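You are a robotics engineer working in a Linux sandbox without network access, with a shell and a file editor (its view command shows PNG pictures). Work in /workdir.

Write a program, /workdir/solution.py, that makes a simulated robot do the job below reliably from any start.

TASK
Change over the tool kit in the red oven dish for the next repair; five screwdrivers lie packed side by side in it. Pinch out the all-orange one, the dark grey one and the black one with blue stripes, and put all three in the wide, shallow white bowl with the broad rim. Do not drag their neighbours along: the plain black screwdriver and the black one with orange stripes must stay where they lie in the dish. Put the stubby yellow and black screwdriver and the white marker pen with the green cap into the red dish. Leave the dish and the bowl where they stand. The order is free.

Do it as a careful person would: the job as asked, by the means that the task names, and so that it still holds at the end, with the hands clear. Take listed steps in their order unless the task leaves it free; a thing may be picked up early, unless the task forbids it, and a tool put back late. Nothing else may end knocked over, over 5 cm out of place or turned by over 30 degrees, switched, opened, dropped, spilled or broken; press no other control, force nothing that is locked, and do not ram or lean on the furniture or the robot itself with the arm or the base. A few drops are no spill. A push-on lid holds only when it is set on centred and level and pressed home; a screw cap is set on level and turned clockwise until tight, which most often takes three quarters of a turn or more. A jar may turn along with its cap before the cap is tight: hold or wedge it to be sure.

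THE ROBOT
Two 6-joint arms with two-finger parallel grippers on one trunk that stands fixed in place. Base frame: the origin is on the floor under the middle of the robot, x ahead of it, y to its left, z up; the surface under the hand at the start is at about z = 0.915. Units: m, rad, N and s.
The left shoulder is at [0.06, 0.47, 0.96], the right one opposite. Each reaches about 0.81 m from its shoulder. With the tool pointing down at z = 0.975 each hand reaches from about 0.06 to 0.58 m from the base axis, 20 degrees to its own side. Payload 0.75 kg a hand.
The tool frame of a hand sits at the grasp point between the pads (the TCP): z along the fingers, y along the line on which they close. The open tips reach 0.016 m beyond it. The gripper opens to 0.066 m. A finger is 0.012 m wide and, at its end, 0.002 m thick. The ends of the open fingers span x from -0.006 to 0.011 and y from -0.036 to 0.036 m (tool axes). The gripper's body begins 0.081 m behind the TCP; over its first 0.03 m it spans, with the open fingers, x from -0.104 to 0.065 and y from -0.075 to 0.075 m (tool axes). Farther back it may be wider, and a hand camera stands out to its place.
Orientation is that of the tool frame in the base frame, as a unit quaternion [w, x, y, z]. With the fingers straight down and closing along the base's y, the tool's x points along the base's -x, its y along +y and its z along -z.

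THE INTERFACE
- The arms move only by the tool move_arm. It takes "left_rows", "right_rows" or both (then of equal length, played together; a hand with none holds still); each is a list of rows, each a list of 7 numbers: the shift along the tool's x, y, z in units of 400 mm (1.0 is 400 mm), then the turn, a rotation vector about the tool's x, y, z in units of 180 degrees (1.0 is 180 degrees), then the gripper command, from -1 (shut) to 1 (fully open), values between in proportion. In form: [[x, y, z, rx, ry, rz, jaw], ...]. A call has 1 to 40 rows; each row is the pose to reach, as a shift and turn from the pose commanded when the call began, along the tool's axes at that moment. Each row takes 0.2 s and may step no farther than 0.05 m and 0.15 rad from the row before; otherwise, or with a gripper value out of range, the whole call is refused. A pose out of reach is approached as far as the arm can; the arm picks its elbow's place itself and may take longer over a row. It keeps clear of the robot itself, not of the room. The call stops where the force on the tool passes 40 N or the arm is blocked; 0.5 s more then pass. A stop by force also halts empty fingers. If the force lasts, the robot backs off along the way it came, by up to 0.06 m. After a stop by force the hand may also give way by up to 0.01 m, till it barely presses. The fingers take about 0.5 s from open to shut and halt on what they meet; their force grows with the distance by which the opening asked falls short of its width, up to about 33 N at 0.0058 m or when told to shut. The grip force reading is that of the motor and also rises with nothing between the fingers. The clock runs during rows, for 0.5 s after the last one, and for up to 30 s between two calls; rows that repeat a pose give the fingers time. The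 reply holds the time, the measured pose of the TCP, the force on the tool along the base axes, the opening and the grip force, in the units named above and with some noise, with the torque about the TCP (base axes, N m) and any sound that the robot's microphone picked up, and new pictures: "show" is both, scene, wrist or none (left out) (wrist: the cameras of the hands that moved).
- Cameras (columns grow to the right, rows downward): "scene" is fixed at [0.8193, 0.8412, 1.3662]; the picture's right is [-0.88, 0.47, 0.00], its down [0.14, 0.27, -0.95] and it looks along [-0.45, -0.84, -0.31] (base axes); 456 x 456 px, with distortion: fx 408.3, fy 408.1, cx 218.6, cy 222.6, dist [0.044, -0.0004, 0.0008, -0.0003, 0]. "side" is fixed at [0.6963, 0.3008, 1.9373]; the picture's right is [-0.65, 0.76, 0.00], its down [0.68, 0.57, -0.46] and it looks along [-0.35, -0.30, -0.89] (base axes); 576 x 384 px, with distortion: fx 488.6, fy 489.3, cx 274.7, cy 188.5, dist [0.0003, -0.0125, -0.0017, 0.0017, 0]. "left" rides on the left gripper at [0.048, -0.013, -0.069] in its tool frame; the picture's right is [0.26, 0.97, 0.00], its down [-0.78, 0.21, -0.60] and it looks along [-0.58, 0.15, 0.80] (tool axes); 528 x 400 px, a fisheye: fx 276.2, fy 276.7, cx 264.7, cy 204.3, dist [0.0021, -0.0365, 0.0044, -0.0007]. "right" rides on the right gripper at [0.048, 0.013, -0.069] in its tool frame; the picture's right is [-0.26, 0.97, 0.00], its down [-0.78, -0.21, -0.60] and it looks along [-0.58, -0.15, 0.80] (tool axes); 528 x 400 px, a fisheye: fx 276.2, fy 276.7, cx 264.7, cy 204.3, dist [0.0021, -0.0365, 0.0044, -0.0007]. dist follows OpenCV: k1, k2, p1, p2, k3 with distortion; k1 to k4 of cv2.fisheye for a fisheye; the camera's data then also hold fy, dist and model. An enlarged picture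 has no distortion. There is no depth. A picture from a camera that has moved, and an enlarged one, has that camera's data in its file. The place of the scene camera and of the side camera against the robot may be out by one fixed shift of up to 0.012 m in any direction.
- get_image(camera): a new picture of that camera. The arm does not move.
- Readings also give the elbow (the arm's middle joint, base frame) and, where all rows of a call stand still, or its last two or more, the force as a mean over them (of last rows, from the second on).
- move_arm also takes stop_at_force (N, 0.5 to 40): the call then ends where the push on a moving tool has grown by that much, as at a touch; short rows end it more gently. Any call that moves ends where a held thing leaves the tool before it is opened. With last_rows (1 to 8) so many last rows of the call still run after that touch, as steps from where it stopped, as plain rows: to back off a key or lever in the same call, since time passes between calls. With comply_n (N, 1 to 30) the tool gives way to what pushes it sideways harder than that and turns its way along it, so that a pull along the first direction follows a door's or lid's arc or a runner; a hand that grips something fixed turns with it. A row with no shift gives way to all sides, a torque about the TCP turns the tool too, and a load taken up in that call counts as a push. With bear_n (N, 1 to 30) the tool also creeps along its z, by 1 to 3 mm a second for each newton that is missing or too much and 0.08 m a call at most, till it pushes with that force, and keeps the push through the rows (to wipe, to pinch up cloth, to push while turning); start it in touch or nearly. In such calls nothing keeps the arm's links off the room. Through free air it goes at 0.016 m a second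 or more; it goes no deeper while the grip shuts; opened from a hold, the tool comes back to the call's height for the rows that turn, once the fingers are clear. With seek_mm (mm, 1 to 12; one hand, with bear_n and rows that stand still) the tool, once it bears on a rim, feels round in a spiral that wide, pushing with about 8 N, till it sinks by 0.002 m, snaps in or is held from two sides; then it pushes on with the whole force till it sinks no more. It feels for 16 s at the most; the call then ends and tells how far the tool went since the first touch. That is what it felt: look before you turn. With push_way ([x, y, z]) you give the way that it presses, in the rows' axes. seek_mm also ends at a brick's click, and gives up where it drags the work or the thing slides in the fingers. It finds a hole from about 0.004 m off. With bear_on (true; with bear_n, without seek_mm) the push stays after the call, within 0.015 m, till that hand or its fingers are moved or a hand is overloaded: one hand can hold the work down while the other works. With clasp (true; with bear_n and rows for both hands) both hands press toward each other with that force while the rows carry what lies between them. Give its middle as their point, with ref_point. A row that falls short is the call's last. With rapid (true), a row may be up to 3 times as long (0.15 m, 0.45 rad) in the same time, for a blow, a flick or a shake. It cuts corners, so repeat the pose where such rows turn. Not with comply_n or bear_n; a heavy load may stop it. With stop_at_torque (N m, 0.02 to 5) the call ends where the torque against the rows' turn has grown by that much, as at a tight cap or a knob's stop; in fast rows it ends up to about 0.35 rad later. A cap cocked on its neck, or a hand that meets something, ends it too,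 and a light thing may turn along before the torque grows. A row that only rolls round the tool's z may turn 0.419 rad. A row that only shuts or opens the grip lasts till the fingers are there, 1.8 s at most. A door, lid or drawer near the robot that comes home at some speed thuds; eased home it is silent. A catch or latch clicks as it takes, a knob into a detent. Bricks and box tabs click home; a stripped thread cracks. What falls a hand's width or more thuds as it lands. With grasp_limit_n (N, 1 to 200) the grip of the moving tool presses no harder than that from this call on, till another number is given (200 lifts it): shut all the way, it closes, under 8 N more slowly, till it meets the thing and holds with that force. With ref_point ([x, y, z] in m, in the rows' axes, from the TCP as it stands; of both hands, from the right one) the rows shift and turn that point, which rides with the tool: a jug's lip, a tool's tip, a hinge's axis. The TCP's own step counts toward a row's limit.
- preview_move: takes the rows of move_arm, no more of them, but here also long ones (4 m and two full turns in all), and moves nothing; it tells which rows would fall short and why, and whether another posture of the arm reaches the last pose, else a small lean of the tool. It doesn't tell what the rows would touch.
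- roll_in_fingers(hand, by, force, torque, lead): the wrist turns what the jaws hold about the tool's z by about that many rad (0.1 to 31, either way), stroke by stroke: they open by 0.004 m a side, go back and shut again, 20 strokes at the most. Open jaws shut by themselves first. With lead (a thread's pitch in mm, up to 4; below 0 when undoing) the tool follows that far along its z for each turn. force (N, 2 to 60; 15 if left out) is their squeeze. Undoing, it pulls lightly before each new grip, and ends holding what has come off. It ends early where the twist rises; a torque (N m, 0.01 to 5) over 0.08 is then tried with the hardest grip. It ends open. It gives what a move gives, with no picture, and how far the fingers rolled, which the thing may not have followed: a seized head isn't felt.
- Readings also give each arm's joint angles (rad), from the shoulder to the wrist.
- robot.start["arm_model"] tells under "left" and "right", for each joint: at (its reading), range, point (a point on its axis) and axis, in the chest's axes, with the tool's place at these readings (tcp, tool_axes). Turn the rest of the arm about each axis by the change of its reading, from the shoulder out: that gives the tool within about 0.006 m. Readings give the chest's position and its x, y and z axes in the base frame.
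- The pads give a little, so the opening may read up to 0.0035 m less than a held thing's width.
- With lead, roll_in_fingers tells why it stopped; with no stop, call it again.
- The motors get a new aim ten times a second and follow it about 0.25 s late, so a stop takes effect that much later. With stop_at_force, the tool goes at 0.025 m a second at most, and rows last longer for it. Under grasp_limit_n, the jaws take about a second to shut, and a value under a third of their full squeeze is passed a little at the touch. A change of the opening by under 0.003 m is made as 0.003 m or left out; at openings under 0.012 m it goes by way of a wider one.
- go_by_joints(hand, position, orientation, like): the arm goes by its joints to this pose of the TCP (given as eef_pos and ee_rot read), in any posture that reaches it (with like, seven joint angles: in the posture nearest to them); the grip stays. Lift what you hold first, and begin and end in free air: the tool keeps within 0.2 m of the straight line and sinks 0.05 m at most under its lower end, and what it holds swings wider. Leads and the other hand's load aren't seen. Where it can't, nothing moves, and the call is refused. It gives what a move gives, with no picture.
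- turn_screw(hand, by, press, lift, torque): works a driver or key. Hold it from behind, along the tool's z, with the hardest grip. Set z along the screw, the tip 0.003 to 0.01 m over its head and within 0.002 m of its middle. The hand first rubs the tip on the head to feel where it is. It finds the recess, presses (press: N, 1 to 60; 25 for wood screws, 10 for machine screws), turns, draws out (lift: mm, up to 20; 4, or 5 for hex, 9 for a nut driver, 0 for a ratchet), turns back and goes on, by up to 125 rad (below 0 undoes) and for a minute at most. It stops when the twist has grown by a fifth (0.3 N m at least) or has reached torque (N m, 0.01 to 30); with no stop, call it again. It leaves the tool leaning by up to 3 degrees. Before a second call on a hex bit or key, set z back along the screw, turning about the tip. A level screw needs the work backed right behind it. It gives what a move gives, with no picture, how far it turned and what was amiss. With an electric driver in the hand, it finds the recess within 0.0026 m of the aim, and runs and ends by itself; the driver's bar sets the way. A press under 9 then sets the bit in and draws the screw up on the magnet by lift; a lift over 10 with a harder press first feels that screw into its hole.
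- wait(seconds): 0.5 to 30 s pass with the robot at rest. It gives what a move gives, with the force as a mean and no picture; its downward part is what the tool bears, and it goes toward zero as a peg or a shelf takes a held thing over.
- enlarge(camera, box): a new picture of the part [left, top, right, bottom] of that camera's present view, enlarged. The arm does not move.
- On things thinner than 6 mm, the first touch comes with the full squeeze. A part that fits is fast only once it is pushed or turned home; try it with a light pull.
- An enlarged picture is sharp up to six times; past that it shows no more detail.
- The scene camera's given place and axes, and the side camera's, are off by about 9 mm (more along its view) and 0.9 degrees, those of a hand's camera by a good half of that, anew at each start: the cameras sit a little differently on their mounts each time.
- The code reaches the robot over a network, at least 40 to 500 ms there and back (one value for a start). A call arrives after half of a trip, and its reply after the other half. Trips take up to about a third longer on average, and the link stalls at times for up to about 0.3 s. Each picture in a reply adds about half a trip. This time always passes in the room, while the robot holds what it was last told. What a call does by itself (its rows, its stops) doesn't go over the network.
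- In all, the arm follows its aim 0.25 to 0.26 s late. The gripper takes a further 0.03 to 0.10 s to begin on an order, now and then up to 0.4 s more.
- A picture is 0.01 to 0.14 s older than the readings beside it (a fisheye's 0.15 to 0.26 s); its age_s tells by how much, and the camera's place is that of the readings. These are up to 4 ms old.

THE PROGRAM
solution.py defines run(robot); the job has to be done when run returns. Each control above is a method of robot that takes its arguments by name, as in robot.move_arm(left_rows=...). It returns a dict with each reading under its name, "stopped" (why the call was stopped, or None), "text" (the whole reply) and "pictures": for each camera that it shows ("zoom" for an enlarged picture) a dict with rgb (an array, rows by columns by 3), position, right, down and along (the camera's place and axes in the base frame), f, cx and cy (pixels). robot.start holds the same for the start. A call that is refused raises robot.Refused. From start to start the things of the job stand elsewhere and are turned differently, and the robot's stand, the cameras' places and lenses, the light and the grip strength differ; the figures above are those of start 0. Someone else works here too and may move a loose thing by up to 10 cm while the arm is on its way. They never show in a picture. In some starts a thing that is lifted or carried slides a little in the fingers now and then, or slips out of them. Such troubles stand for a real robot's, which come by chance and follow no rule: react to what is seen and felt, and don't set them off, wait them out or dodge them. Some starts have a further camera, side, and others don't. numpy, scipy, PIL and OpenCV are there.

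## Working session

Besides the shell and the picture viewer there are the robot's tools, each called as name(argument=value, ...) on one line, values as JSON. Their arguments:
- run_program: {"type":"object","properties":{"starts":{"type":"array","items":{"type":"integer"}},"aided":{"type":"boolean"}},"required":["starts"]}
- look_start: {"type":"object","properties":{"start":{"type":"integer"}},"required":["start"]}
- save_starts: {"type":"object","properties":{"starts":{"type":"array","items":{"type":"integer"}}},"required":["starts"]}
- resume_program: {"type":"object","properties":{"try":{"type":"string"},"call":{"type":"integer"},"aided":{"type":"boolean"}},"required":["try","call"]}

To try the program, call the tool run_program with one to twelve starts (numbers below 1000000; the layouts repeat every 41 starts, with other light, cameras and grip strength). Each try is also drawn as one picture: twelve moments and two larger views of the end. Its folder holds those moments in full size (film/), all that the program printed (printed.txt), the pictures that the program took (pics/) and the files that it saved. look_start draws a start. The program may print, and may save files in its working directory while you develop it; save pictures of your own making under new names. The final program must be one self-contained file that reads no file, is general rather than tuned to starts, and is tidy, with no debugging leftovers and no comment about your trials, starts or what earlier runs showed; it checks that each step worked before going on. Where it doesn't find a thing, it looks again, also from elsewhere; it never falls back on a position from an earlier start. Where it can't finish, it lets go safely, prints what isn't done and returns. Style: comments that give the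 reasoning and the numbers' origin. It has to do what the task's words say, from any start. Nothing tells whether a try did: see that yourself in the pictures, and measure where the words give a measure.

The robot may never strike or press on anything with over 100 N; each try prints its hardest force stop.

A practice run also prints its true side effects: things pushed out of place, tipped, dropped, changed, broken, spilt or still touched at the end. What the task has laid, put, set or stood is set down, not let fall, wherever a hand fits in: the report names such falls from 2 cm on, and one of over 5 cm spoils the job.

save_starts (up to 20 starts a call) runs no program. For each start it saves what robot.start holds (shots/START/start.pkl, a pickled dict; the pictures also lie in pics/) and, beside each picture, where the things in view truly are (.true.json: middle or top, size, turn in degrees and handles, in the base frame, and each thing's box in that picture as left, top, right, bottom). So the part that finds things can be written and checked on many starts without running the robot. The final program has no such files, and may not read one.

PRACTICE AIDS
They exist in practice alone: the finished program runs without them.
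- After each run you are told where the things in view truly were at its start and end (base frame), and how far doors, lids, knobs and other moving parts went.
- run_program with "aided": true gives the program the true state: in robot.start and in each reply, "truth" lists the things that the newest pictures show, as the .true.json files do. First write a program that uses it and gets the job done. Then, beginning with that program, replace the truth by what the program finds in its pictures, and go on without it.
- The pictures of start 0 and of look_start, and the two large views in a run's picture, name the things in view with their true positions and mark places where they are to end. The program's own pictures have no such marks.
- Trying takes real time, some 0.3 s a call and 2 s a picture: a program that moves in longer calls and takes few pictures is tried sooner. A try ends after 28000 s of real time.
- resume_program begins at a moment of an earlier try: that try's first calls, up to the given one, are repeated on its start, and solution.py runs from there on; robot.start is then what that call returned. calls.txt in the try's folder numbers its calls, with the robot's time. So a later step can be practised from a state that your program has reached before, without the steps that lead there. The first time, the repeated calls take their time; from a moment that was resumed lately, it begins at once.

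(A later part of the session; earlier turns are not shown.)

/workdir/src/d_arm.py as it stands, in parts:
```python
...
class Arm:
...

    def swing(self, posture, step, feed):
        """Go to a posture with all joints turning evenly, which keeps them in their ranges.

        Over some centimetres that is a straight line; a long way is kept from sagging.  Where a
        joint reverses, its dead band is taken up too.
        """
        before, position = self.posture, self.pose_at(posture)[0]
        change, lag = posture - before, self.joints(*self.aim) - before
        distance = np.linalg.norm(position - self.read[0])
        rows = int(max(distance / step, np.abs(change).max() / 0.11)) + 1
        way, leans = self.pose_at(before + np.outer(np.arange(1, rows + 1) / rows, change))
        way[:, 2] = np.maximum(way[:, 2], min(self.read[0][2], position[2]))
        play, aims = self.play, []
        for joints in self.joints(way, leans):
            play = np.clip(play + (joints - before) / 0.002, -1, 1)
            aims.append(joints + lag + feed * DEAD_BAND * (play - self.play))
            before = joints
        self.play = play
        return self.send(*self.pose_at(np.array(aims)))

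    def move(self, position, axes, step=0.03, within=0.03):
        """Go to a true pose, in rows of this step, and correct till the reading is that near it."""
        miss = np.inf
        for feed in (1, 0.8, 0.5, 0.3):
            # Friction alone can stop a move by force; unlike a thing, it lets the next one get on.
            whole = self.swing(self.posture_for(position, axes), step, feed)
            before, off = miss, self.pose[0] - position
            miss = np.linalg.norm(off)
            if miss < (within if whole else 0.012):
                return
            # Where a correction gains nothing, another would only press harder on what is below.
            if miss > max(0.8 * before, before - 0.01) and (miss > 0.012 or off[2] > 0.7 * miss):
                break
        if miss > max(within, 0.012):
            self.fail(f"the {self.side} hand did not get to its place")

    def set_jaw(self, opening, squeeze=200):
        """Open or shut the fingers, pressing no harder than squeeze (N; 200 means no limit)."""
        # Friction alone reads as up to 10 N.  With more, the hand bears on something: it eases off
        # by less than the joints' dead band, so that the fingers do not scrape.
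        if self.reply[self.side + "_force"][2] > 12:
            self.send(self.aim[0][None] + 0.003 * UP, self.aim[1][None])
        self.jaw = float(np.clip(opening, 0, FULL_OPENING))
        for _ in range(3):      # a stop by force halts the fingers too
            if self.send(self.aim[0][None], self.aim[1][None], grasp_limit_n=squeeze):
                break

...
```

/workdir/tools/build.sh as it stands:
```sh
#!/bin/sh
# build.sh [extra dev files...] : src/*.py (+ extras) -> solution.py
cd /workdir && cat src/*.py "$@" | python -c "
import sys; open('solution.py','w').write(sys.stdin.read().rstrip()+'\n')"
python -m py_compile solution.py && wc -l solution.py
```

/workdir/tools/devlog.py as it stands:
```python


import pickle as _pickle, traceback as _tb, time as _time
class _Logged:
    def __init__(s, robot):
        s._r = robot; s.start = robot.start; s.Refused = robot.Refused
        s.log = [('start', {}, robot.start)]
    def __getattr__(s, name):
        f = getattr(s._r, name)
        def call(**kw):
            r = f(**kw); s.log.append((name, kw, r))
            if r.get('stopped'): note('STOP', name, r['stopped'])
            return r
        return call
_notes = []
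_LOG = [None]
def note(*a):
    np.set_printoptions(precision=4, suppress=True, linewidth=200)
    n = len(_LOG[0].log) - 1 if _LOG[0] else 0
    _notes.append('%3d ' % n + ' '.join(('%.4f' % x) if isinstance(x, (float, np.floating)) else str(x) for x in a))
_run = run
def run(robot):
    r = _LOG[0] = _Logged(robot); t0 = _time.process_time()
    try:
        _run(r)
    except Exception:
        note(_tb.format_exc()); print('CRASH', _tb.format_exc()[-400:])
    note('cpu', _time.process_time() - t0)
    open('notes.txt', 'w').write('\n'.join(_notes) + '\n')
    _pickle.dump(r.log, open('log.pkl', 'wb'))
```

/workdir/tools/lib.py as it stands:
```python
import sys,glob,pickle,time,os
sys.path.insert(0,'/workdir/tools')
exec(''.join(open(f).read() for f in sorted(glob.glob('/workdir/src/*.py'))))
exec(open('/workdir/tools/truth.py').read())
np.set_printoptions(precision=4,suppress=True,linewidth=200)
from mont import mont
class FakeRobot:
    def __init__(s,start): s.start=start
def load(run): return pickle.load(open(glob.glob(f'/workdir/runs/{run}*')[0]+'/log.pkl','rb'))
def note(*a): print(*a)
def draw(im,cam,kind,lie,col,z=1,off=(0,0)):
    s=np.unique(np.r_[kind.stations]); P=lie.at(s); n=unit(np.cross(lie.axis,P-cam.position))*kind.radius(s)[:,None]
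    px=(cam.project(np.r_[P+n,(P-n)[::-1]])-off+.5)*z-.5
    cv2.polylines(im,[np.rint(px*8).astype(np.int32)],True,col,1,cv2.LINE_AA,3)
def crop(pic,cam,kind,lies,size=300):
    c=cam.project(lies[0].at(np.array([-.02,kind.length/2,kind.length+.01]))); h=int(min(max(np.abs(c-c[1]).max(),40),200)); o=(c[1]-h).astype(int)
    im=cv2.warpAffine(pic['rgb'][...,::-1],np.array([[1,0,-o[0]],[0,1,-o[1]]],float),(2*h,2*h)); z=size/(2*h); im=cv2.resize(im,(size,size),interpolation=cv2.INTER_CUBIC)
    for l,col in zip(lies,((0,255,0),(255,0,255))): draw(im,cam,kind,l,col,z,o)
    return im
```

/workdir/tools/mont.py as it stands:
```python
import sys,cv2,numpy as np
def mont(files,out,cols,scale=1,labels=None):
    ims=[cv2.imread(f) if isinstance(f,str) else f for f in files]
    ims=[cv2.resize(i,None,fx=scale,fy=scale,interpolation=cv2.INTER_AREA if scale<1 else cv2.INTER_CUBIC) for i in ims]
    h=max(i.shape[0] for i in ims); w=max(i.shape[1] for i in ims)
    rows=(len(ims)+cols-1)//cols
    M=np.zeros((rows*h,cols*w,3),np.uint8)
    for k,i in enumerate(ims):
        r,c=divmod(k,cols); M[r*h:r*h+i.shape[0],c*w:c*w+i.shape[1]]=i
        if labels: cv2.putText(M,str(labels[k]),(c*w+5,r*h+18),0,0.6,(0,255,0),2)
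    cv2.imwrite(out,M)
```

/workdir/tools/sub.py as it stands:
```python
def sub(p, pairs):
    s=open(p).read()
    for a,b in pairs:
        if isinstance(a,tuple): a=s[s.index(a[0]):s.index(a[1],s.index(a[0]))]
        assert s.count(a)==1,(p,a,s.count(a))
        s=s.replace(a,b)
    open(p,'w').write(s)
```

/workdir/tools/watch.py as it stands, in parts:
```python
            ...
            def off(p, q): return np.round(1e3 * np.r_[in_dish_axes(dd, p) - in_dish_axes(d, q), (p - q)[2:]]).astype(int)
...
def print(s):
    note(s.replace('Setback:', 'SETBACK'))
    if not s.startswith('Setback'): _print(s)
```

```bash
cd /workdir; cat > /tmp/f3.py <<'EOF'
import pickle,glob,numpy as np
rows=[]
for f in sorted(glob.glob('runs/*/log.pkl')):
    if f[5:8]<'021': continue
    L=pickle.load(open(f,'rb'))
    for i in range(2,len(L)-1):
        n,kw,r=L[i]; n2,kw2,r2=L[i+1]
        for s in ('left','right'):
            if s+'_rows' not in kw or s+'_rows' not in kw2 or 'grasp_limit_n' in kw or 'grasp_limit_n' in kw2 or 'show' in kw2: continue
            z0,z1,z2=(x[2][s+'_eef_pos'][2] for x in L[i-1:i+2])
            from scipy.spatial.transform import Rotation as Ro
            w,x,y,z=r[s+'_ee_rot']; dz=(Ro.from_quat([x,y,z,w]).as_matrix()@np.array(kw2[s+'_rows'][-1][:3])*.4)[2]
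            if dz<-.0025 and dz>-.016 and z1<.985 and len(kw2[s+'_rows'])<=2 and not r['stopped']:
                rows.append((r[s+'_force'][2],r[s+'_joint angles'][3],dz*1e3,(z2-z1)*1e3,r2[s+'_force'][2],bool(r2['stopped']),f[5:-8],i))
pickle.dump(rows,open('/tmp/f3.pkl','wb'))
A=np.array([r[:6] for r in rows],float); print(len(A))
for lo,hi in ((-50,5),(5,10),(10,14),(14,18),(18,22),(22,60)):
    for bl,bh in ((0,.8),(.8,1.1),(1.1,3)):
        m=(A[:,0]>=lo)&(A[:,0]<hi)&(A[:,1]>=bl)&(A[:,1]<bh)
        if m.any(): print('F',lo,hi,'bend',bl,bh,'n',m.sum(),'gain share',np.percentile(A[m,3]/A[m,2],[10,50,90]).round(2),'F after',np.percentile(A[m,4],[50,90,100]).round(),'stops',int(A[m,5].sum()))
EOF
python /tmp/f3.py
```

```text
353
F -50 5 bend 0 0.8 n 4 gain share [0.3  0.63 1.01] F after [ 6. 15. 19.] stops 0
F -50 5 bend 0.8 1.1 n 35 gain share [0.46 0.84 1.56] F after [ 2.  6. 12.] stops 0
F -50 5 bend 1.1 3 n 46 gain share [0.21 0.85 1.36] F after [0. 6. 9.] stops 0
F 5 10 bend 0 0.8 n 3 gain share [0.72 0.87 1.3 ] F after [6. 8. 8.] stops 0
F 5 10 bend 0.8 1.1 n 26 gain share [0.95 1.22 2.11] F after [1. 6. 7.] stops 0
F 5 10 bend 1.1 3 n 231 gain share [0.88 1.03 1.84] F after [ 6. 11. 25.] stops 0
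F 10 14 bend 1.1 3 n 3 gain share [-0.01  0.02  0.11] F after [20. 20. 20.] stops 0
F 14 18 bend 0.8 1.1 n 1 gain share [0.02 0.02 0.02] F after [22. 22. 22.] stops 0
F 14 18 bend 1.1 3 n 2 gain share [0.   0.02 0.03] F after [18. 20. 20.] stops 0
F 18 22 bend 1.1 3 n 1 gain share [-0.04 -0.04 -0.04] F after [25. 25. 25.] stops 0
F 22 60 bend 1.1 3 n 1 gain share [-0. -0. -0.] F after [2. 2. 2.] stops 1
```

```bash
cd /workdir; cat > /tmp/edit.py <<'EOF'
import sys; sys.path.insert(0,'tools')
from sub import sub
sub('src/d_arm.py',[('''            # Where a correction gains nothing, another would only press harder on what is below.
            if miss > max(0.8 * before, before - 0.01) and (miss > 0.012 or off[2] > 0.7 * miss):
                break
''','''            # Where a correction gains nothing, or the hand is held up just over its place, another
            # would only press harder on what is below.
            vain = miss > max(0.8 * before, before - 0.01)
            just_over = miss < 0.012 and off[2] > 0.7 * miss
            if (vain and miss > 0.012) or (just_over and (vain or self.is_bearing())):
                break
'''),('''        # Friction alone reads as up to 10 N.  With more, the hand bears on something: it eases off
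        # by less than the joints' dead band, so that the fingers do not scrape.
        if self.reply[self.side + "_force"][2] > 12:
''','''        # The hand eases off by less than the joints' dead band, so that the fingers do not scrape.
        if self.is_bearing():
'''),('''    def swing(self, posture, step, feed):
''','''    def is_bearing(self):
        """Whether the hand bears on something below it; friction alone reads as up to 10 N."""
        return self.reply[self.side + "_force"][2] > 12

    def swing(self, posture, step, feed):
''')])
EOF
python /tmp/edit.py; awk 'length>100' src/*.py; tools/build.sh tools/truth.py tools/watch.py tools/devlog.py
```

```text
1930 solution.py
```

run_program(starts=[2021,2003,2016,2035], aided=true)

```text
start 2021: the program ran to its end; ended at 251 s after 130 calls; force stops 0; side effects: none; picture: runs/037_start2021/film.png
truly, at the start (base frame, m): grey cross-head screwdriver middle [0.382, -0.12, 0.936], turned -90.0 degrees; pasta bowl middle [0.684, -0.18, 0.937], turned 175.0 degrees; black and blue cross-head screwdriver middle [0.45, -0.13, 0.937], turned -90.0 degrees; orange flat screwdriver middle [0.347, -0.115, 0.935], turned -90.0 degrees; stubby screwdriver middle [0.516, -0.379, 0.931], turned -134.0 degrees; oven dish middle [0.38, -0.13, 0.945], turned -90.0 degrees; marker pen middle [0.324, 0.258, 0.924], turned -82.0 degrees; plain black flat screwdriver middle [0.312, -0.12, 0.936], turned -90.0 degrees; black and orange flat screwdriver middle [0.416, -0.128, 0.935], turned -90.0 degrees; long cross-head screwdriver middle [0.528, 0.513, 0.928], turned -87.0 degrees; probe thermometer middle [0.575, 0.505, 0.923], turned -90.0 degrees; black probe middle [0.589, 0.245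, 0.921], turned 180.0 degrees; teaspoon middle [0.56, 0.72, 0.922], turned -2.0 degrees
truly, at the end (base frame, m): grey cross-head screwdriver middle [0.629, -0.178, 0.953], turned 147.0 degrees; pasta bowl middle [0.682, -0.178, 0.937], turned 180.0 degrees; black and blue cross-head screwdriver middle [0.636, -0.148, 0.954], turned 152.0 degrees; orange flat screwdriver middle [0.661, -0.128, 0.951], turned 154.0 degrees; stubby screwdriver middle [0.346, -0.164, 0.935], turned 76.0 degrees; oven dish middle [0.38, -0.13, 0.945], turned -90.0 degrees; marker pen middle [0.369, -0.076, 0.93], turned -89.0 degrees; long cross-head screwdriver middle [0.528, 0.513, 0.928], turned -87.0 degrees; probe thermometer middle [0.575, 0.505, 0.923], turned -90.0 degrees; plain black flat screwdriver middle [0.305, -0.12, 0.934], turned -90.0 degrees; black and orange flat screwdriver middle [0.408, -0.128, 0.933], turned -90.0 degrees; black probe middle [0.589, 0.245, 0.921], turned 180.0 degrees
truly, parts that move: multimeter dial turns from -60 (shut) to 60 (open) degrees: -60 at the start, -60 to -60 on the way, -60 at the end

start 2003: the program ran to its end; ended at 243 s after 119 calls; force stops 0; side effects: none; picture: runs/037_start2003/film.png
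truly, at the start (base frame, m): grey cross-head screwdriver middle [0.382, -0.02, 0.936], turned -90.0 degrees; pasta bowl middle [0.646, -0.032, 0.937], turned 92.0 degrees; black and blue cross-head screwdriver middle [0.45, -0.03, 0.937], turned -90.0 degrees; orange flat screwdriver middle [0.347, -0.015, 0.935], turned -90.0 degrees; stubby screwdriver middle [0.646, -0.242, 0.931], turned -71.0 degrees; oven dish middle [0.38, -0.03, 0.945], turned -90.0 degrees; marker pen middle [0.327, 0.256, 0.924], turned 140.0 degrees; plain black flat screwdriver middle [0.312, -0.02, 0.936], turned -90.0 degrees; black and orange flat screwdriver middle [0.416, -0.028, 0.935], turned -90.0 degrees; multimeter dial middle [0.579, 0.27, 0.95], turned to -60.0 degrees (shut -60.0, open 60.0); red probe middle [0.589, 0.195, 0.921], turned -180.0 degrees; multimeter middle [0.6, 0.27, 0.93], turned -90.0 degrees
truly, at the end (base frame, m): grey cross-head screwdriver middle [0.603, -0.051, 0.952], turned 178.0 degrees; pasta bowl middle [0.646, -0.032, 0.937], turned 92.0 degrees; black and blue cross-head screwdriver middle [0.587, -0.021, 0.955], turned -171.0 degrees; orange flat screwdriver middle [0.619, -0.076, 0.956], turned -178.0 degrees; stubby screwdriver middle [0.369, -0.091, 0.935], turned -90.0 degrees; oven dish middle [0.38, -0.03, 0.945], turned -90.0 degrees; marker pen middle [0.358, 0.026, 0.93], turned 75.0 degrees; multimeter dial middle [0.579, 0.27, 0.95], turned to -60.0 degrees (shut -60.0, open 60.0); black probe middle [0.589, 0.345, 0.921], turned 180.0 degrees; multimeter middle [0.6, 0.27, 0.93], turned -90.0 degrees
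truly, parts that move: multimeter dial turns from -60 (shut) to 60 (open) degrees: -60 at the start, -60 to -60 on the way, -60 at the end; centre right drawer slides from 0 (shut) to 420 (open) mm: 0 at the start, 0 to 0 on the way, 0 at the end

start 2016: the program ran to its end; ended at 274 s after 144 calls; force stops 0; side effects: none; picture: runs/037_start2016/film.png
truly, at the start (base frame, m): grey cross-head screwdriver middle [0.382, -0.12, 0.936], turned -90.0 degrees; pasta bowl middle [0.719, -0.167, 0.937], turned 173.0 degrees; black and blue cross-head screwdriver middle [0.45, -0.13, 0.937], turned -90.0 degrees; orange flat screwdriver middle [0.347, -0.115, 0.935], turned -90.0 degrees; stubby screwdriver middle [0.616, -0.35, 0.931], turned -130.0 degrees; oven dish middle [0.38, -0.13, 0.945], turned -90.0 degrees; marker pen middle [0.447, 0.138, 0.924], turned 94.0 degrees; plain black flat screwdriver middle [0.312, -0.12, 0.936], turned -90.0 degrees; black and orange flat screwdriver middle [0.416, -0.128, 0.935], turned -90.0 degrees; long cross-head screwdriver middle [0.528, 0.513, 0.928], turned -87.0 degrees; probe thermometer middle [0.575, 0.505, 0.923], turned -90.0 degrees; black probe middle [0.589, 0.245, 0.921], turned 180.0 degrees; teaspoon middle [0.56, 0.72, 0.922], turned -2.0 degrees
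truly, at the end (base frame, m): grey cross-head screwdriver middle [0.67, -0.182, 0.952], turned 168.0 degrees; pasta bowl middle [0.716, -0.166, 0.937], turned 175.0 degrees; black and blue cross-head screwdriver middle [0.669, -0.152, 0.953], turned 169.0 degrees; orange flat screwdriver middle [0.687, -0.126, 0.95], turned 167.0 degrees; stubby screwdriver middle [0.346, -0.19, 0.935], turned -106.0 degrees; oven dish middle [0.38, -0.13, 0.945], turned -90.0 degrees; marker pen middle [0.339, -0.078, 0.93], turned -105.0 degrees; long cross-head screwdriver middle [0.528, 0.513, 0.928], turned -87.0 degrees; probe thermometer middle [0.575, 0.505, 0.923], turned -90.0 degrees; plain black flat screwdriver middle [0.302, -0.12, 0.934], turned -92.0 degrees; black and orange flat screwdriver middle [0.409, -0.128, 0.933], turned -90.0 degrees; black probe middle [0.589, 0.245, 0.921], turned 180.0 degrees
truly, parts that move: multimeter dial turns from -60 (shut) to 60 (open) degrees: -60 at the start, -60 to -60 on the way, -60 at the end

start 2035: the program ran to its end; ended at 278 s after 140 calls; force stops 0; side effects: none; picture: runs/037_start2035/film.png
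truly, at the start (base frame, m): grey cross-head screwdriver middle [0.382, 0.08, 0.936], turned -90.0 degrees; pasta bowl middle [0.685, 0.071, 0.937], turned 4.0 degrees; black and blue cross-head screwdriver middle [0.45, 0.07, 0.937], turned -90.0 degrees; orange flat screwdriver middle [0.347, 0.085, 0.935], turned -90.0 degrees; stubby screwdriver middle [0.615, -0.138, 0.931], turned 144.0 degrees; oven dish middle [0.38, 0.07, 0.945], turned -90.0 degrees; marker pen middle [0.393, 0.405, 0.924], turned 165.0 degrees; plain black flat screwdriver middle [0.312, 0.08, 0.936], turned -90.0 degrees; black and orange flat screwdriver middle [0.416, 0.072, 0.935], turned -90.0 degrees; beach towel middle [0.393, -0.698, 0.878], its own corners [[0.208, -0.113, 0.871], [0.209, -1.04, 0.552], [0.548, -1.206, 0.836], [0.865, -0.353, 0.918]], 70% lying open; multimeter dial middle [0.579, 0.37, 0.95], turned to -60.0 degrees (shut -60.0, open 60.0); red probe middle [0.589, 0.295, 0.921], turned -180.0 degrees; multimeter middle [0.6, 0.37, 0.93], turned -90.0 degrees
truly, at the end (base frame, m): grey cross-head screwdriver middle [0.644, 0.086, 0.951], turned 175.0 degrees; pasta bowl middle [0.684, 0.07, 0.937], turned 2.0 degrees; black and blue cross-head screwdriver middle [0.623, 0.057, 0.955], turned 175.0 degrees; orange flat screwdriver middle [0.66, 0.111, 0.953], turned 173.0 degrees; stubby screwdriver middle [0.367, 0.008, 0.935], turned -90.0 degrees; oven dish middle [0.38, 0.07, 0.945], turned -90.0 degrees; marker pen middle [0.367, 0.096, 0.93], turned 60.0 degrees; multimeter dial middle [0.579, 0.37, 0.95], turned to -60.0 degrees (shut -60.0, open 60.0); plain black flat screwdriver middle [0.32, 0.08, 0.934], turned -90.0 degrees; multimeter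 middle [0.6, 0.37, 0.93], turned -90.0 degrees; black probe middle [0.589, 0.445, 0.921], turned 180.0 degrees; black and orange flat screwdriver middle [0.42, 0.073, 0.933], turned -93.0 degrees; beach towel middle [0.393, -0.698, 0.878], its own corners [[0.208, -0.113, 0.871], [0.209, -1.04, 0.552], [0.548, -1.206, 0.836], [0.865, -0.353, 0.918]], 70% lying open; red probe middle [0.589, 0.295, 0.921], turned -180.0 degrees
truly, parts that move: multimeter dial turns from -60 (shut) to 60 (open) degrees: -60 at the start, -60 to -60 on the way, -60 at the end
```

```bash
cd /workdir; python tools/rep.py 037 | cut -c1-260; cp -r src keep/src_037; tools/build.sh; cp solution.py keep/solution_037.py; grep -n -i -E 'truth|pickle|open\(|note\(|debug|trial|TODO' solution.py; awk 'length>100' solution.py; python -m pyflakes solution.py 2>&1 | head; tail -5 solution.py; md5sum solution.py
```

```text
037_start2003 120 looks 25 <blue r13> <grey r11> <orange r9> <stubby r12> <pen l1>
037_start2016 145 looks 34 <blue r11> 30:r[-2 1 -5] 33:bowl[-3 0 0 2] <grey r6> 48:inhand 0.000 [-6.1 0. 2.2] <orange r11> <stubby r1> <pen l1> 111:!marker pen is not seen where it was. <pen l2>
037_start2021 131 looks 30 <blue r4> <grey r1> 52:bowl[0 2 1 3] 53:bowl[-2 0 -1 2] <orange r9> <stubby r0> <pen l2>
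037_start2035 141 looks 30 <blue l25> <grey l13> <orange l6> <stubby r14> <pen l1> 129:r[0 -1 5]
1839 solution.py
python3.13: No module named pyflakes
                print(f"Amiss: the {kind.name} does not lie where it lay.")


def run(robot):
    Job(robot).work()
0c27eb372aaf8744212af39b957476e5  solution.py
```

run_program(starts=[422,423,424,425,426,427,428,429,430,431,432,433], aided=false)

```text
start 422: the program ran to its end; ended at 301 s after 136 calls; force stops 0; side effects: none; picture: runs/038_start422/film.png
truly, at the start (base frame, m): grey cross-head screwdriver middle [0.382, -0.12, 0.936], turned -90.0 degrees; pasta bowl middle [0.684, -0.18, 0.937], turned 175.0 degrees; black and blue cross-head screwdriver middle [0.45, -0.13, 0.937], turned -90.0 degrees; orange flat screwdriver middle [0.347, -0.115, 0.935], turned -90.0 degrees; stubby screwdriver middle [0.516, -0.379, 0.931], turned -134.0 degrees; oven dish middle [0.38, -0.13, 0.945], turned -90.0 degrees; marker pen middle [0.324, 0.258, 0.924], turned -82.0 degrees; plain black flat screwdriver middle [0.312, -0.12, 0.936], turned -90.0 degrees; black and orange flat screwdriver middle [0.416, -0.128, 0.935], turned -90.0 degrees; long cross-head screwdriver middle [0.528, 0.513, 0.928], turned -87.0 degrees; probe thermometer middle [0.575, 0.505, 0.923], turned -90.0 degrees; black probe middle [0.589, 0.245, 0.921], turned 180.0 degrees; teaspoon middle [0.56, 0.72, 0.922], turned -2.0 degrees
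truly, at the end (base frame, m): grey cross-head screwdriver middle [0.634, -0.184, 0.952], turned 152.0 degrees; pasta bowl middle [0.684, -0.18, 0.937], turned 175.0 degrees; black and blue cross-head screwdriver middle [0.644, -0.155, 0.953], turned 152.0 degrees; orange flat screwdriver middle [0.666, -0.13, 0.951], turned 151.0 degrees; stubby screwdriver middle [0.354, -0.193, 0.935], turned -61.0 degrees; oven dish middle [0.38, -0.13, 0.945], turned -90.0 degrees; marker pen middle [0.367, -0.078, 0.93], turned -75.0 degrees; long cross-head screwdriver middle [0.528, 0.513, 0.928], turned -87.0 degrees; probe thermometer middle [0.575, 0.505, 0.923], turned -90.0 degrees; plain black flat screwdriver middle [0.305, -0.12, 0.934], turned -90.0 degrees; black and orange flat screwdriver middle [0.408, -0.127, 0.933], turned -90.0 degrees; black probe middle [0.589, 0.245, 0.921], turned 180.0 degrees
truly, parts that move: multimeter dial turns from -60 (shut) to 60 (open) degrees: -60 at the start, -60 to -60 on the way, -60 at the end

start 423: the program ran to its end; ended at 307 s after 150 calls; force stops 0; side effects: none; picture: runs/038_start423/film.png
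truly, at the start (base frame, m): grey cross-head screwdriver middle [0.432, -0.07, 0.936], turned -90.0 degrees; pasta bowl middle [0.67, -0.08, 0.937], turned -90.0 degrees; black and blue cross-head screwdriver middle [0.5, -0.08, 0.937], turned -90.0 degrees; orange flat screwdriver middle [0.397, -0.065, 0.935], turned -90.0 degrees; stubby screwdriver middle [0.679, -0.233, 0.931], turned -11.0 degrees; oven dish middle [0.43, -0.08, 0.945], turned -90.0 degrees; marker pen middle [0.476, 0.297, 0.924], turned 101.0 degrees; plain black flat screwdriver middle [0.362, -0.07, 0.936], turned -90.0 degrees; black and orange flat screwdriver middle [0.466, -0.078, 0.935], turned -90.0 degrees; multimeter dial middle [0.629, 0.22, 0.95], turned to -60.0 degrees (shut -60.0, open 60.0); red probe middle [0.639, 0.145, 0.921], turned -180.0 degrees
truly, at the end (base frame, m): grey cross-head screwdriver middle [0.618, -0.092, 0.952], turned -135.0 degrees; pasta bowl middle [0.669, -0.081, 0.937], turned -92.0 degrees; black and blue cross-head screwdriver middle [0.627, -0.126, 0.955], turned -136.0 degrees; orange flat screwdriver middle [0.664, -0.133, 0.95], turned -138.0 degrees; stubby screwdriver middle [0.391, -0.119, 0.935], turned 91.0 degrees; oven dish middle [0.43, -0.08, 0.945], turned -90.0 degrees; marker pen middle [0.408, -0.029, 0.93], turned 105.0 degrees; long cross-head screwdriver middle [0.578, 0.563, 0.928], turned -87.0 degrees
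truly, parts that move: multimeter dial turns from -60 (shut) to 60 (open) degrees: -60 at the start, -60 to -60 on the way, -60 at the end; centre right drawer slides from 0 (shut) to 420 (open) mm: 0 at the start, 0 to 0 on the way, 0 at the end; centre left drawer slides from 0 (shut) to 420 (open) mm: 0 at the start, 0 to 0 on the way, 0 at the end
Setback: the dark grey screwdriver is not seen where it was.

start 424: the program ran to its end; ended at 322 s after 141 calls; force stops 0; side effects: none; picture: runs/038_start424/film.png
truly, at the start (base frame, m): grey cross-head screwdriver middle [0.432, -0.12, 0.936], turned -90.0 degrees; pasta bowl middle [0.693, -0.153, 0.937], turned -170.0 degrees; black and blue cross-head screwdriver middle [0.5, -0.13, 0.937], turned -90.0 degrees; orange flat screwdriver middle [0.397, -0.115, 0.935], turned -90.0 degrees; stubby screwdriver middle [0.687, -0.335, 0.931], turned 158.0 degrees; oven dish middle [0.43, -0.13, 0.945], turned -90.0 degrees; marker pen middle [0.422, 0.191, 0.924], turned 106.0 degrees; plain black flat screwdriver middle [0.362, -0.12, 0.936], turned -90.0 degrees; black and orange flat screwdriver middle [0.466, -0.128, 0.935], turned -90.0 degrees; multimeter dial middle [0.629, 0.17, 0.95], turned to -60.0 degrees (shut -60.0, open 60.0); red probe middle [0.639, 0.095, 0.921], turned -180.0 degrees; multimeter middle [0.65, 0.17, 0.93], turned -90.0 degrees
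truly, at the end (base frame, m): grey cross-head screwdriver middle [0.649, -0.163, 0.952], turned 171.0 degrees; pasta bowl middle [0.693, -0.153, 0.937], turned -170.0 degrees; black and blue cross-head screwdriver middle [0.639, -0.13, 0.955], turned 171.0 degrees; orange flat screwdriver middle [0.671, -0.193, 0.957], turned 177.0 degrees; stubby screwdriver middle [0.435, -0.188, 0.935], turned 88.0 degrees; oven dish middle [0.43, -0.13, 0.945], turned -90.0 degrees; marker pen middle [0.419, -0.078, 0.93], turned 90.0 degrees; long cross-head screwdriver middle [0.578, 0.513, 0.928], turned -87.0 degrees; plain black flat screwdriver middle [0.369, -0.12, 0.934], turned -90.0 degrees; probe thermometer middle [0.625, 0.505, 0.923], turned -90.0 degrees
truly, parts that move: multimeter dial turns from -60 (shut) to 60 (open) degrees: -60 at the start, -60 to -60 on the way, -60 at the end; centre right drawer slides from 0 (shut) to 420 (open) mm: 0 at the start, 0 to 0 on the way, 0 at the end; centre left drawer slides from 0 (shut) to 420 (open) mm: 0 at the start, 0 to 0 on the way, 0 at the end

start 425: the program ran to its end; ended at 296 s after 135 calls; force stops 0; side effects: none; picture: runs/038_start425/film.png
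truly, at the start (base frame, m): grey cross-head screwdriver middle [0.382, -0.12, 0.936], turned -90.0 degrees; pasta bowl middle [0.687, -0.125, 0.937], turned -92.0 degrees; black and blue cross-head screwdriver middle [0.45, -0.13, 0.937], turned -90.0 degrees; orange flat screwdriver middle [0.347, -0.115, 0.935], turned -90.0 degrees; stubby screwdriver middle [0.66, -0.321, 0.931], turned -121.0 degrees; oven dish middle [0.38, -0.13, 0.945], turned -90.0 degrees; marker pen middle [0.38, 0.215, 0.924], turned -22.0 degrees; plain black flat screwdriver middle [0.312, -0.12, 0.936], turned -90.0 degrees; black and orange flat screwdriver middle [0.416, -0.128, 0.935], turned -90.0 degrees; long cross-head screwdriver middle [0.528, 0.513, 0.928], turned -87.0 degrees; probe thermometer middle [0.575, 0.505, 0.923], turned -90.0 degrees; black probe middle [0.589, 0.245, 0.921], turned 180.0 degrees; teaspoon middle [0.56, 0.72, 0.922], turned -2.0 degrees
truly, at the end (base frame, m): grey cross-head screwdriver middle [0.645, -0.145, 0.952], turned 177.0 degrees; pasta bowl middle [0.684, -0.125, 0.937], turned -90.0 degrees; black and blue cross-head screwdriver middle [0.636, -0.115, 0.953], turned 177.0 degrees; orange flat screwdriver middle [0.648, -0.087, 0.951], turned 177.0 degrees; stubby screwdriver middle [0.372, -0.187, 0.935], turned 85.0 degrees; oven dish middle [0.38, -0.13, 0.945], turned -90.0 degrees; marker pen middle [0.354, -0.078, 0.93], turned -90.0 degrees; long cross-head screwdriver middle [0.528, 0.513, 0.928], turned -87.0 degrees; plain black flat screwdriver middle [0.305, -0.12, 0.934], turned -90.0 degrees; probe thermometer middle [0.575, 0.505, 0.923], turned -90.0 degrees; black and orange flat screwdriver middle [0.409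, -0.128, 0.933], turned -90.0 degrees; black probe middle [0.589, 0.245, 0.921], turned 180.0 degrees
truly, parts that move: multimeter dial turns from -60 (shut) to 60 (open) degrees: -60 at the start, -60 to -60 on the way, -60 at the end

start 426: the program ran to its end; ended at 279 s after 143 calls; force stops 0; side effects: none; picture: runs/038_start426/film.png
truly, at the start (base frame, m): grey cross-head screwdriver middle [0.432, -0.07, 0.936], turned -90.0 degrees; pasta bowl middle [0.689, -0.1, 0.937], turned 94.0 degrees; black and blue cross-head screwdriver middle [0.5, -0.08, 0.937], turned -90.0 degrees; orange flat screwdriver middle [0.397, -0.065, 0.935], turned -90.0 degrees; stubby screwdriver middle [0.699, -0.285, 0.931], turned 73.0 degrees; oven dish middle [0.43, -0.08, 0.945], turned -90.0 degrees; marker pen middle [0.433, 0.279, 0.924], turned 53.0 degrees; plain black flat screwdriver middle [0.362, -0.07, 0.936], turned -90.0 degrees; black and orange flat screwdriver middle [0.466, -0.078, 0.935], turned -90.0 degrees; multimeter dial middle [0.629, 0.22, 0.95], turned to -60.0 degrees (shut -60.0, open 60.0); red probe middle [0.639, 0.145, 0.921], turned -180.0 degrees
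truly, at the end (base frame, m): grey cross-head screwdriver middle [0.646, -0.129, 0.952], turned -115.0 degrees; pasta bowl middle [0.689, -0.101, 0.937], turned 93.0 degrees; black and blue cross-head screwdriver middle [0.666, -0.158, 0.955], turned -119.0 degrees; orange flat screwdriver middle [0.703, -0.153, 0.952], turned -117.0 degrees; stubby screwdriver middle [0.423, -0.118, 0.935], turned 89.0 degrees; oven dish middle [0.43, -0.08, 0.945], turned -90.0 degrees; marker pen middle [0.428, -0.028, 0.93], turned -75.0 degrees; long cross-head screwdriver middle [0.578, 0.563, 0.928], turned -87.0 degrees
truly, parts that move: multimeter dial turns from -60 (shut) to 60 (open) degrees: -60 at the start, -60 to -60 on the way, -60 at the end; centre right drawer slides from 0 (shut) to 420 (open) mm: 0 at the start, 0 to 0 on the way, 0 at the end; centre left drawer slides from 0 (shut) to 420 (open) mm: 0 at the start, 0 to 0 on the way, 0 at the end

start 427: the program ran to its end; ended at 284 s after 133 calls; force stops 0; side effects: none; picture: runs/038_start427/film.png
truly, at the start (base frame, m): grey cross-head screwdriver middle [0.432, -0.07, 0.936], turned -90.0 degrees; pasta bowl middle [0.67, -0.08, 0.937], turned -90.0 degrees; black and blue cross-head screwdriver middle [0.5, -0.08, 0.937], turned -90.0 degrees; orange flat screwdriver middle [0.397, -0.065, 0.935], turned -90.0 degrees; stubby screwdriver middle [0.72, -0.295, 0.931], turned 0.0 degrees; oven dish middle [0.43, -0.08, 0.945], turned -90.0 degrees; marker pen middle [0.451, 0.233, 0.924], turned -86.0 degrees; plain black flat screwdriver middle [0.362, -0.07, 0.936], turned -90.0 degrees; black and orange flat screwdriver middle [0.466, -0.078, 0.935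], turned -90.0 degrees; multimeter dial middle [0.629, 0.22, 0.95], turned to -60.0 degrees (shut -60.0, open 60.0); red probe middle [0.639, 0.145, 0.921], turned -180.0 degrees
truly, at the end (base frame, m): grey cross-head screwdriver middle [0.636, -0.108, 0.951], turned -123.0 degrees; pasta bowl middle [0.67, -0.081, 0.937], turned -91.0 degrees; black and blue cross-head screwdriver middle [0.656, -0.134, 0.954], turned -123.0 degrees; orange flat screwdriver middle [0.616, -0.089, 0.953], turned -124.0 degrees; stubby screwdriver middle [0.411, -0.12, 0.935], turned 90.0 degrees; oven dish middle [0.43, -0.08, 0.945], turned -90.0 degrees; marker pen middle [0.415, -0.028, 0.93], turned -75.0 degrees
truly, parts that move: multimeter dial turns from -60 (shut) to 60 (open) degrees: -60 at the start, -60 to -60 on the way, -60 at the end; centre right drawer slides from 0 (shut) to 420 (open) mm: 0 at the start, 0 to 0 on the way, 0 at the end; centre left drawer slides from 0 (shut) to 420 (open) mm: 0 at the start, 0 to 0 on the way, 0 at the end
Setback: the marker pen has moved.

start 428: the program ran to its end; ended at 282 s after 137 calls; force stops 0; side effects: none; picture: runs/038_start428/film.png
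truly, at the start (base frame, m): grey cross-head screwdriver middle [0.432, -0.07, 0.936], turned -90.0 degrees; pasta bowl middle [0.67, -0.08, 0.937], turned -90.0 degrees; black and blue cross-head screwdriver middle [0.5, -0.08, 0.937], turned -90.0 degrees; orange flat screwdriver middle [0.397, -0.065, 0.935], turned -90.0 degrees; stubby screwdriver middle [0.662, -0.228, 0.931], turned -7.0 degrees; oven dish middle [0.43, -0.08, 0.945], turned -90.0 degrees; marker pen middle [0.411, 0.3, 0.924], turned -83.0 degrees; plain black flat screwdriver middle [0.362, -0.07, 0.936], turned -90.0 degrees; black and orange flat screwdriver middle [0.466, -0.078, 0.935], turned -90.0 degrees; long cross-head screwdriver middle [0.578, 0.563, 0.928], turned -87.0 degrees; probe thermometer middle [0.625, 0.555, 0.923], turned -90.0 degrees
truly, at the end (base frame, m): grey cross-head screwdriver middle [0.63, -0.095, 0.951], turned -140.0 degrees; pasta bowl middle [0.67, -0.08, 0.937], turned -90.0 degrees; black and blue cross-head screwdriver middle [0.641, -0.127, 0.954], turned -139.0 degrees; orange flat screwdriver middle [0.615, -0.073, 0.953], turned -140.0 degrees; stubby screwdriver middle [0.387, -0.12, 0.935], turned 92.0 degrees; oven dish middle [0.43, -0.08, 0.945], turned -90.0 degrees; marker pen middle [0.405, -0.032, 0.93], turned 105.0 degrees; long cross-head screwdriver middle [0.578, 0.563, 0.928], turned -87.0 degrees
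truly, parts that move: centre right drawer slides from 0 (shut) to 420 (open) mm: 0 at the start, 0 to 0 on the way, 0 at the end; multimeter dial turns from -60 (shut) to 60 (open) degrees: -60 at the start, -60 to -60 on the way, -60 at the end; centre left drawer slides from 0 (shut) to 420 (open) mm: 0 at the start, 0 to 0 on the way, 0 at the end

start 429: the program ran to its end; ended at 289 s after 140 calls; force stops 0; side effects: none; picture: runs/038_start429/film.png
truly, at the start (base frame, m): grey cross-head screwdriver middle [0.432, -0.07, 0.936], turned -90.0 degrees; pasta bowl middle [0.67, -0.08, 0.937], turned -90.0 degrees; black and blue cross-head screwdriver middle [0.5, -0.08, 0.937], turned -90.0 degrees; orange flat screwdriver middle [0.397, -0.065, 0.935], turned -90.0 degrees; stubby screwdriver middle [0.628, -0.323, 0.931], turned -132.0 degrees; oven dish middle [0.43, -0.08, 0.945], turned -90.0 degrees; marker pen middle [0.324, 0.241, 0.924], turned -173.0 degrees; plain black flat screwdriver middle [0.362, -0.07, 0.936], turned -90.0 degrees; black and orange flat screwdriver middle [0.466, -0.078, 0.935], turned -90.0 degrees; long cross-head screwdriver middle [0.578, 0.563, 0.928], turned -87.0 degrees; probe thermometer middle [0.625, 0.555, 0.923], turned -90.0 degrees
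truly, at the end (base frame, m): grey cross-head screwdriver middle [0.635, -0.118, 0.952], turned -106.0 degrees; pasta bowl middle [0.67, -0.08, 0.937], turned -90.0 degrees; black and blue cross-head screwdriver middle [0.662, -0.132, 0.954], turned -114.0 degrees; orange flat screwdriver middle [0.617, -0.077, 0.959], turned -121.0 degrees; stubby screwdriver middle [0.393, -0.122, 0.935], turned 108.0 degrees; oven dish middle [0.43, -0.08, 0.945], turned -90.0 degrees; marker pen middle [0.404, -0.028, 0.93], turned 105.0 degrees; long cross-head screwdriver middle [0.578, 0.563, 0.928], turned -87.0 degrees
truly, parts that move: centre right drawer slides from 0 (shut) to 420 (open) mm: 0 at the start, 0 to 0 on the way, 0 at the end; multimeter dial turns from -60 (shut) to 60 (open) degrees: -60 at the start, -60 to -60 on the way, -60 at the end; centre left drawer slides from 0 (shut) to 420 (open) mm: 0 at the start, 0 to 0 on the way, 0 at the end
Setback: the marker pen is not seen where it was.

start 430: the program ran to its end; ended at 282 s after 123 calls; force stops 0; side effects: none; picture: runs/038_start430/film.png
truly, at the start (base frame, m): grey cross-head screwdriver middle [0.382, -0.12, 0.936], turned -90.0 degrees; pasta bowl middle [0.676, -0.12, 0.937], turned -89.0 degrees; black and blue cross-head screwdriver middle [0.45, -0.13, 0.937], turned -90.0 degrees; orange flat screwdriver middle [0.347, -0.115, 0.935], turned -90.0 degrees; stubby screwdriver middle [0.646, -0.328, 0.931], turned 60.0 degrees; oven dish middle [0.38, -0.13, 0.945], turned -90.0 degrees; marker pen middle [0.321, 0.14, 0.924], turned -78.0 degrees; plain black flat screwdriver middle [0.312, -0.12, 0.936], turned -90.0 degrees; black and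 orange flat screwdriver middle [0.416, -0.128, 0.935], turned -90.0 degrees; long cross-head screwdriver middle [0.528, 0.513, 0.928], turned -87.0 degrees; probe thermometer middle [0.575, 0.505, 0.923], turned -90.0 degrees; teaspoon middle [0.56, 0.72, 0.922], turned -2.0 degrees; black probe middle [0.589, 0.245, 0.921], turned 180.0 degrees
truly, at the end (base frame, m): grey cross-head screwdriver middle [0.625, -0.133, 0.952], turned 162.0 degrees; pasta bowl middle [0.676, -0.12, 0.937], turned -89.0 degrees; black and blue cross-head screwdriver middle [0.622, -0.099, 0.955], turned 163.0 degrees; orange flat screwdriver middle [0.652, -0.077, 0.95], turned 163.0 degrees; stubby screwdriver middle [0.376, -0.171, 0.935], turned 87.0 degrees; oven dish middle [0.38, -0.13, 0.945], turned -90.0 degrees; marker pen middle [0.354, -0.082, 0.93], turned 76.0 degrees; long cross-head screwdriver middle [0.528, 0.513, 0.928], turned -87.0 degrees; probe thermometer middle [0.575, 0.505, 0.923], turned -90.0 degrees; plain black flat screwdriver middle [0.304, -0.12, 0.934], turned -89.0 degrees; black and orange flat screwdriver middle [0.408, -0.127, 0.933], turned -90.0 degrees
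truly, parts that move: multimeter dial turns from -60 (shut) to 60 (open) degrees: -60 at the start, -60 to -60 on the way, -60 at the end

start 431: the program ran to its end; ended at 277 s after 136 calls; force stops 2, the hardest at 40 N; side effects: none; picture: runs/038_start431/film.png
truly, at the start (base frame, m): grey cross-head screwdriver middle [0.382, -0.02, 0.936], turned -90.0 degrees; pasta bowl middle [0.653, -0.031, 0.937], turned 174.0 degrees; black and blue cross-head screwdriver middle [0.45, -0.03, 0.937], turned -90.0 degrees; orange flat screwdriver middle [0.347, -0.015, 0.935], turned -90.0 degrees; stubby screwdriver middle [0.548, -0.257, 0.931], turned -33.0 degrees; oven dish middle [0.38, -0.03, 0.945], turned -90.0 degrees; marker pen middle [0.384, 0.269, 0.924], turned -28.0 degrees; plain black flat screwdriver middle [0.312, -0.02, 0.936], turned -90.0 degrees; black and orange flat screwdriver middle [0.416, -0.028, 0.935], turned -90.0 degrees; multimeter dial middle [0.579, 0.27, 0.95], turned to -60.0 degrees (shut -60.0, open 60.0); red probe middle [0.589, 0.195, 0.921], turned -180.0 degrees; multimeter middle [0.6, 0.27, 0.93], turned -90.0 degrees; centre right drawer middle [0.437, -0.191, 0.752], slid to 0.0 (shut 0.0, open 0.42)
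truly, at the end (base frame, m): grey cross-head screwdriver middle [0.613, -0.053, 0.951], turned -168.0 degrees; pasta bowl middle [0.648, -0.03, 0.937], turned -179.0 degrees; black and blue cross-head screwdriver middle [0.594, -0.026, 0.954], turned -168.0 degrees; orange flat screwdriver middle [0.634, -0.075, 0.955], turned -164.0 degrees; stubby screwdriver middle [0.386, -0.068, 0.935], turned 87.0 degrees; oven dish middle [0.38, -0.03, 0.945], turned -90.0 degrees; marker pen middle [0.366, 0.018, 0.93], turned 75.0 degrees; multimeter dial middle [0.579, 0.27, 0.95], turned to -60.0 degrees (shut -60.0, open 60.0); black probe middle [0.589, 0.345, 0.921], turned 180.0 degrees; long cross-head screwdriver middle [0.528, 0.613, 0.928], turned -87.0 degrees; multimeter middle [0.6, 0.27, 0.93], turned -90.0 degrees; probe thermometer middle [0.575, 0.605, 0.923], turned -90.0 degrees
truly, parts that move: multimeter dial turns from -60 (shut) to 60 (open) degrees: -60 at the start, -60 to -60 on the way, -60 at the end; centre right drawer slides from 0 (shut) to 420 (open) mm: 0 at the start, 0 to 0 on the way, 0 at the end
Setback: the right hand did not get to its place.

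start 432: the program ran to its end; ended at 333 s after 146 calls; force stops 0; side effects: none; picture: runs/038_start432/film.png
truly, at the start (base frame, m): grey cross-head screwdriver middle [0.432, -0.07, 0.936], turned -90.0 degrees; pasta bowl middle [0.67, -0.111, 0.937], turned 88.0 degrees; black and blue cross-head screwdriver middle [0.5, -0.08, 0.937], turned -90.0 degrees; orange flat screwdriver middle [0.397, -0.065, 0.935], turned -90.0 degrees; stubby screwdriver middle [0.663, -0.286, 0.931], turned 39.0 degrees; oven dish middle [0.43, -0.08, 0.945], turned -90.0 degrees; marker pen middle [0.35, 0.281, 0.924], turned 10.0 degrees; plain black flat screwdriver middle [0.362, -0.07, 0.936], turned -90.0 degrees; black and orange flat screwdriver middle [0.466, -0.078, 0.935], turned -90.0 degrees; multimeter dial middle [0.629, 0.22, 0.95], turned to -60.0 degrees (shut -60.0, open 60.0); red probe middle [0.639, 0.145, 0.921], turned -180.0 degrees
truly, at the end (base frame, m): grey cross-head screwdriver middle [0.627, -0.133, 0.952], turned -123.0 degrees; pasta bowl middle [0.67, -0.111, 0.937], turned 88.0 degrees; black and blue cross-head screwdriver middle [0.64, -0.165, 0.955], turned -126.0 degrees; orange flat screwdriver middle [0.692, -0.152, 0.954], turned -117.0 degrees; stubby screwdriver middle [0.413, -0.114, 0.935], turned 75.0 degrees; oven dish middle [0.43, -0.08, 0.945], turned -90.0 degrees; marker pen middle [0.428, -0.032, 0.93], turned -75.0 degrees; long cross-head screwdriver middle [0.578, 0.563, 0.928], turned -87.0 degrees
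truly, parts that move: multimeter dial turns from -60 (shut) to 60 (open) degrees: -60 at the start, -60 to -60 on the way, -60 at the end; centre right drawer slides from 0 (shut) to 420 (open) mm: 0 at the start, 0 to 0 on the way, 0 at the end; centre left drawer slides from 0 (shut) to 420 (open) mm: 0 at the start, 0 to 0 on the way, 0 at the end

start 433: the program ran to its end; ended at 256 s after 121 calls; force stops 0; side effects: none; picture: runs/038_start433/film.png
truly, at the start (base frame, m): grey cross-head screwdriver middle [0.432, -0.17, 0.936], turned -90.0 degrees; pasta bowl middle [0.701, -0.185, 0.937], turned -178.0 degrees; black and blue cross-head screwdriver middle [0.5, -0.18, 0.937], turned -90.0 degrees; orange flat screwdriver middle [0.397, -0.165, 0.935], turned -90.0 degrees; stubby screwdriver middle [0.64, -0.353, 0.931], turned -169.0 degrees; oven dish middle [0.43, -0.18, 0.945], turned -90.0 degrees; marker pen middle [0.422, 0.111, 0.924], turned -148.0 degrees; plain black flat screwdriver middle [0.362, -0.17, 0.936], turned -90.0 degrees; black and orange flat screwdriver middle [0.466, -0.178, 0.935], turned -90.0 degrees; long cross-head screwdriver middle [0.578, 0.463, 0.928], turned -87.0 degrees; probe thermometer middle [0.625, 0.455, 0.923], turned -90.0 degrees; outer right drawer middle [0.487, 0.505, 0.752], slid to 0.0 (shut 0.0, open 0.42)
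truly, at the end (base frame, m): grey cross-head screwdriver middle [0.655, -0.198, 0.952], turned 165.0 degrees; pasta bowl middle [0.701, -0.185, 0.937], turned -178.0 degrees; black and blue cross-head screwdriver middle [0.654, -0.167, 0.953], turned 165.0 degrees; orange flat screwdriver middle [0.681, -0.145, 0.951], turned 165.0 degrees; stubby screwdriver middle [0.394, -0.241, 0.935], turned -110.0 degrees; oven dish middle [0.43, -0.18, 0.945], turned -90.0 degrees; marker pen middle [0.404, -0.131, 0.93], turned -60.0 degrees; long cross-head screwdriver middle [0.578, 0.463, 0.928], turned -87.0 degrees; plain black flat screwdriver middle [0.355, -0.17, 0.934], turned -89.0 degrees; probe thermometer middle [0.625, 0.455, 0.923], turned -90.0 degrees; black and orange flat screwdriver middle [0.458, -0.177, 0.933], turned -90.0 degrees; outer right drawer middle [0.487, 0.505, 0.752], slid to 0.0 (shut 0.0, open 0.42)
truly, parts that move: outer right drawer slides from 0 (shut) to 420 (open) mm: 0 at the start, 0 to 0 on the way, 0 at the end; centre right drawer slides from 0 (shut) to 420 (open) mm: 0 at the start, 0 to 0 on the way, 0 at the end; multimeter dial turns from -60 (shut) to 60 (open) degrees: -60 at the start, -60 to -60 on the way, -60 at the end; centre left drawer slides from 0 (shut) to 420 (open) mm: 0 at the start, 0 to 0 on the way, 0 at the end
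```

```bash
cd /workdir; python tools/endpics.py both 038; cat tools/endpics.py; ls runs/038_start431 runs/038_start431/film; grep -n -i 'stop' runs/038_start431/calls.txt | cut -c1-260; cat runs/038_start431/printed.txt
```

```text
# the last two wrist pictures (dish, bowl) of each try
import sys,glob,cv2; sys.path.insert(0,'/workdir/tools')
from mont import mont
ims=[];lab=[]
for d in sorted(sum([glob.glob(f'runs/{p}*') for p in sys.argv[2:]],[])):
    f=sorted(x for x in glob.glob(d+'/pics/*.png') if 'left' in x or 'right' in x)
    for x in {'both':f[-2:],'bowl':f[-1:],'dish':f[-2:-1]}[sys.argv[1]]:
        ims.append(cv2.imread(x)[20:290,110:420]); lab.append(d.split('start')[1])
mont(ims,'view/a.png',4,1,lab)
runs/038_start431:
calls.txt
film
film.png
pics
printed.txt
solution.py

runs/038_start431/film:
00_0s.png
01_25s.png
02_43s.png
03_58s.png
04_79s.png
05_95s.png
06_114s.png
07_139s.png
08_166s.png
09_204s.png
10_241s.png
11_277s.png
Setback: the right hand did not get to its place.
```

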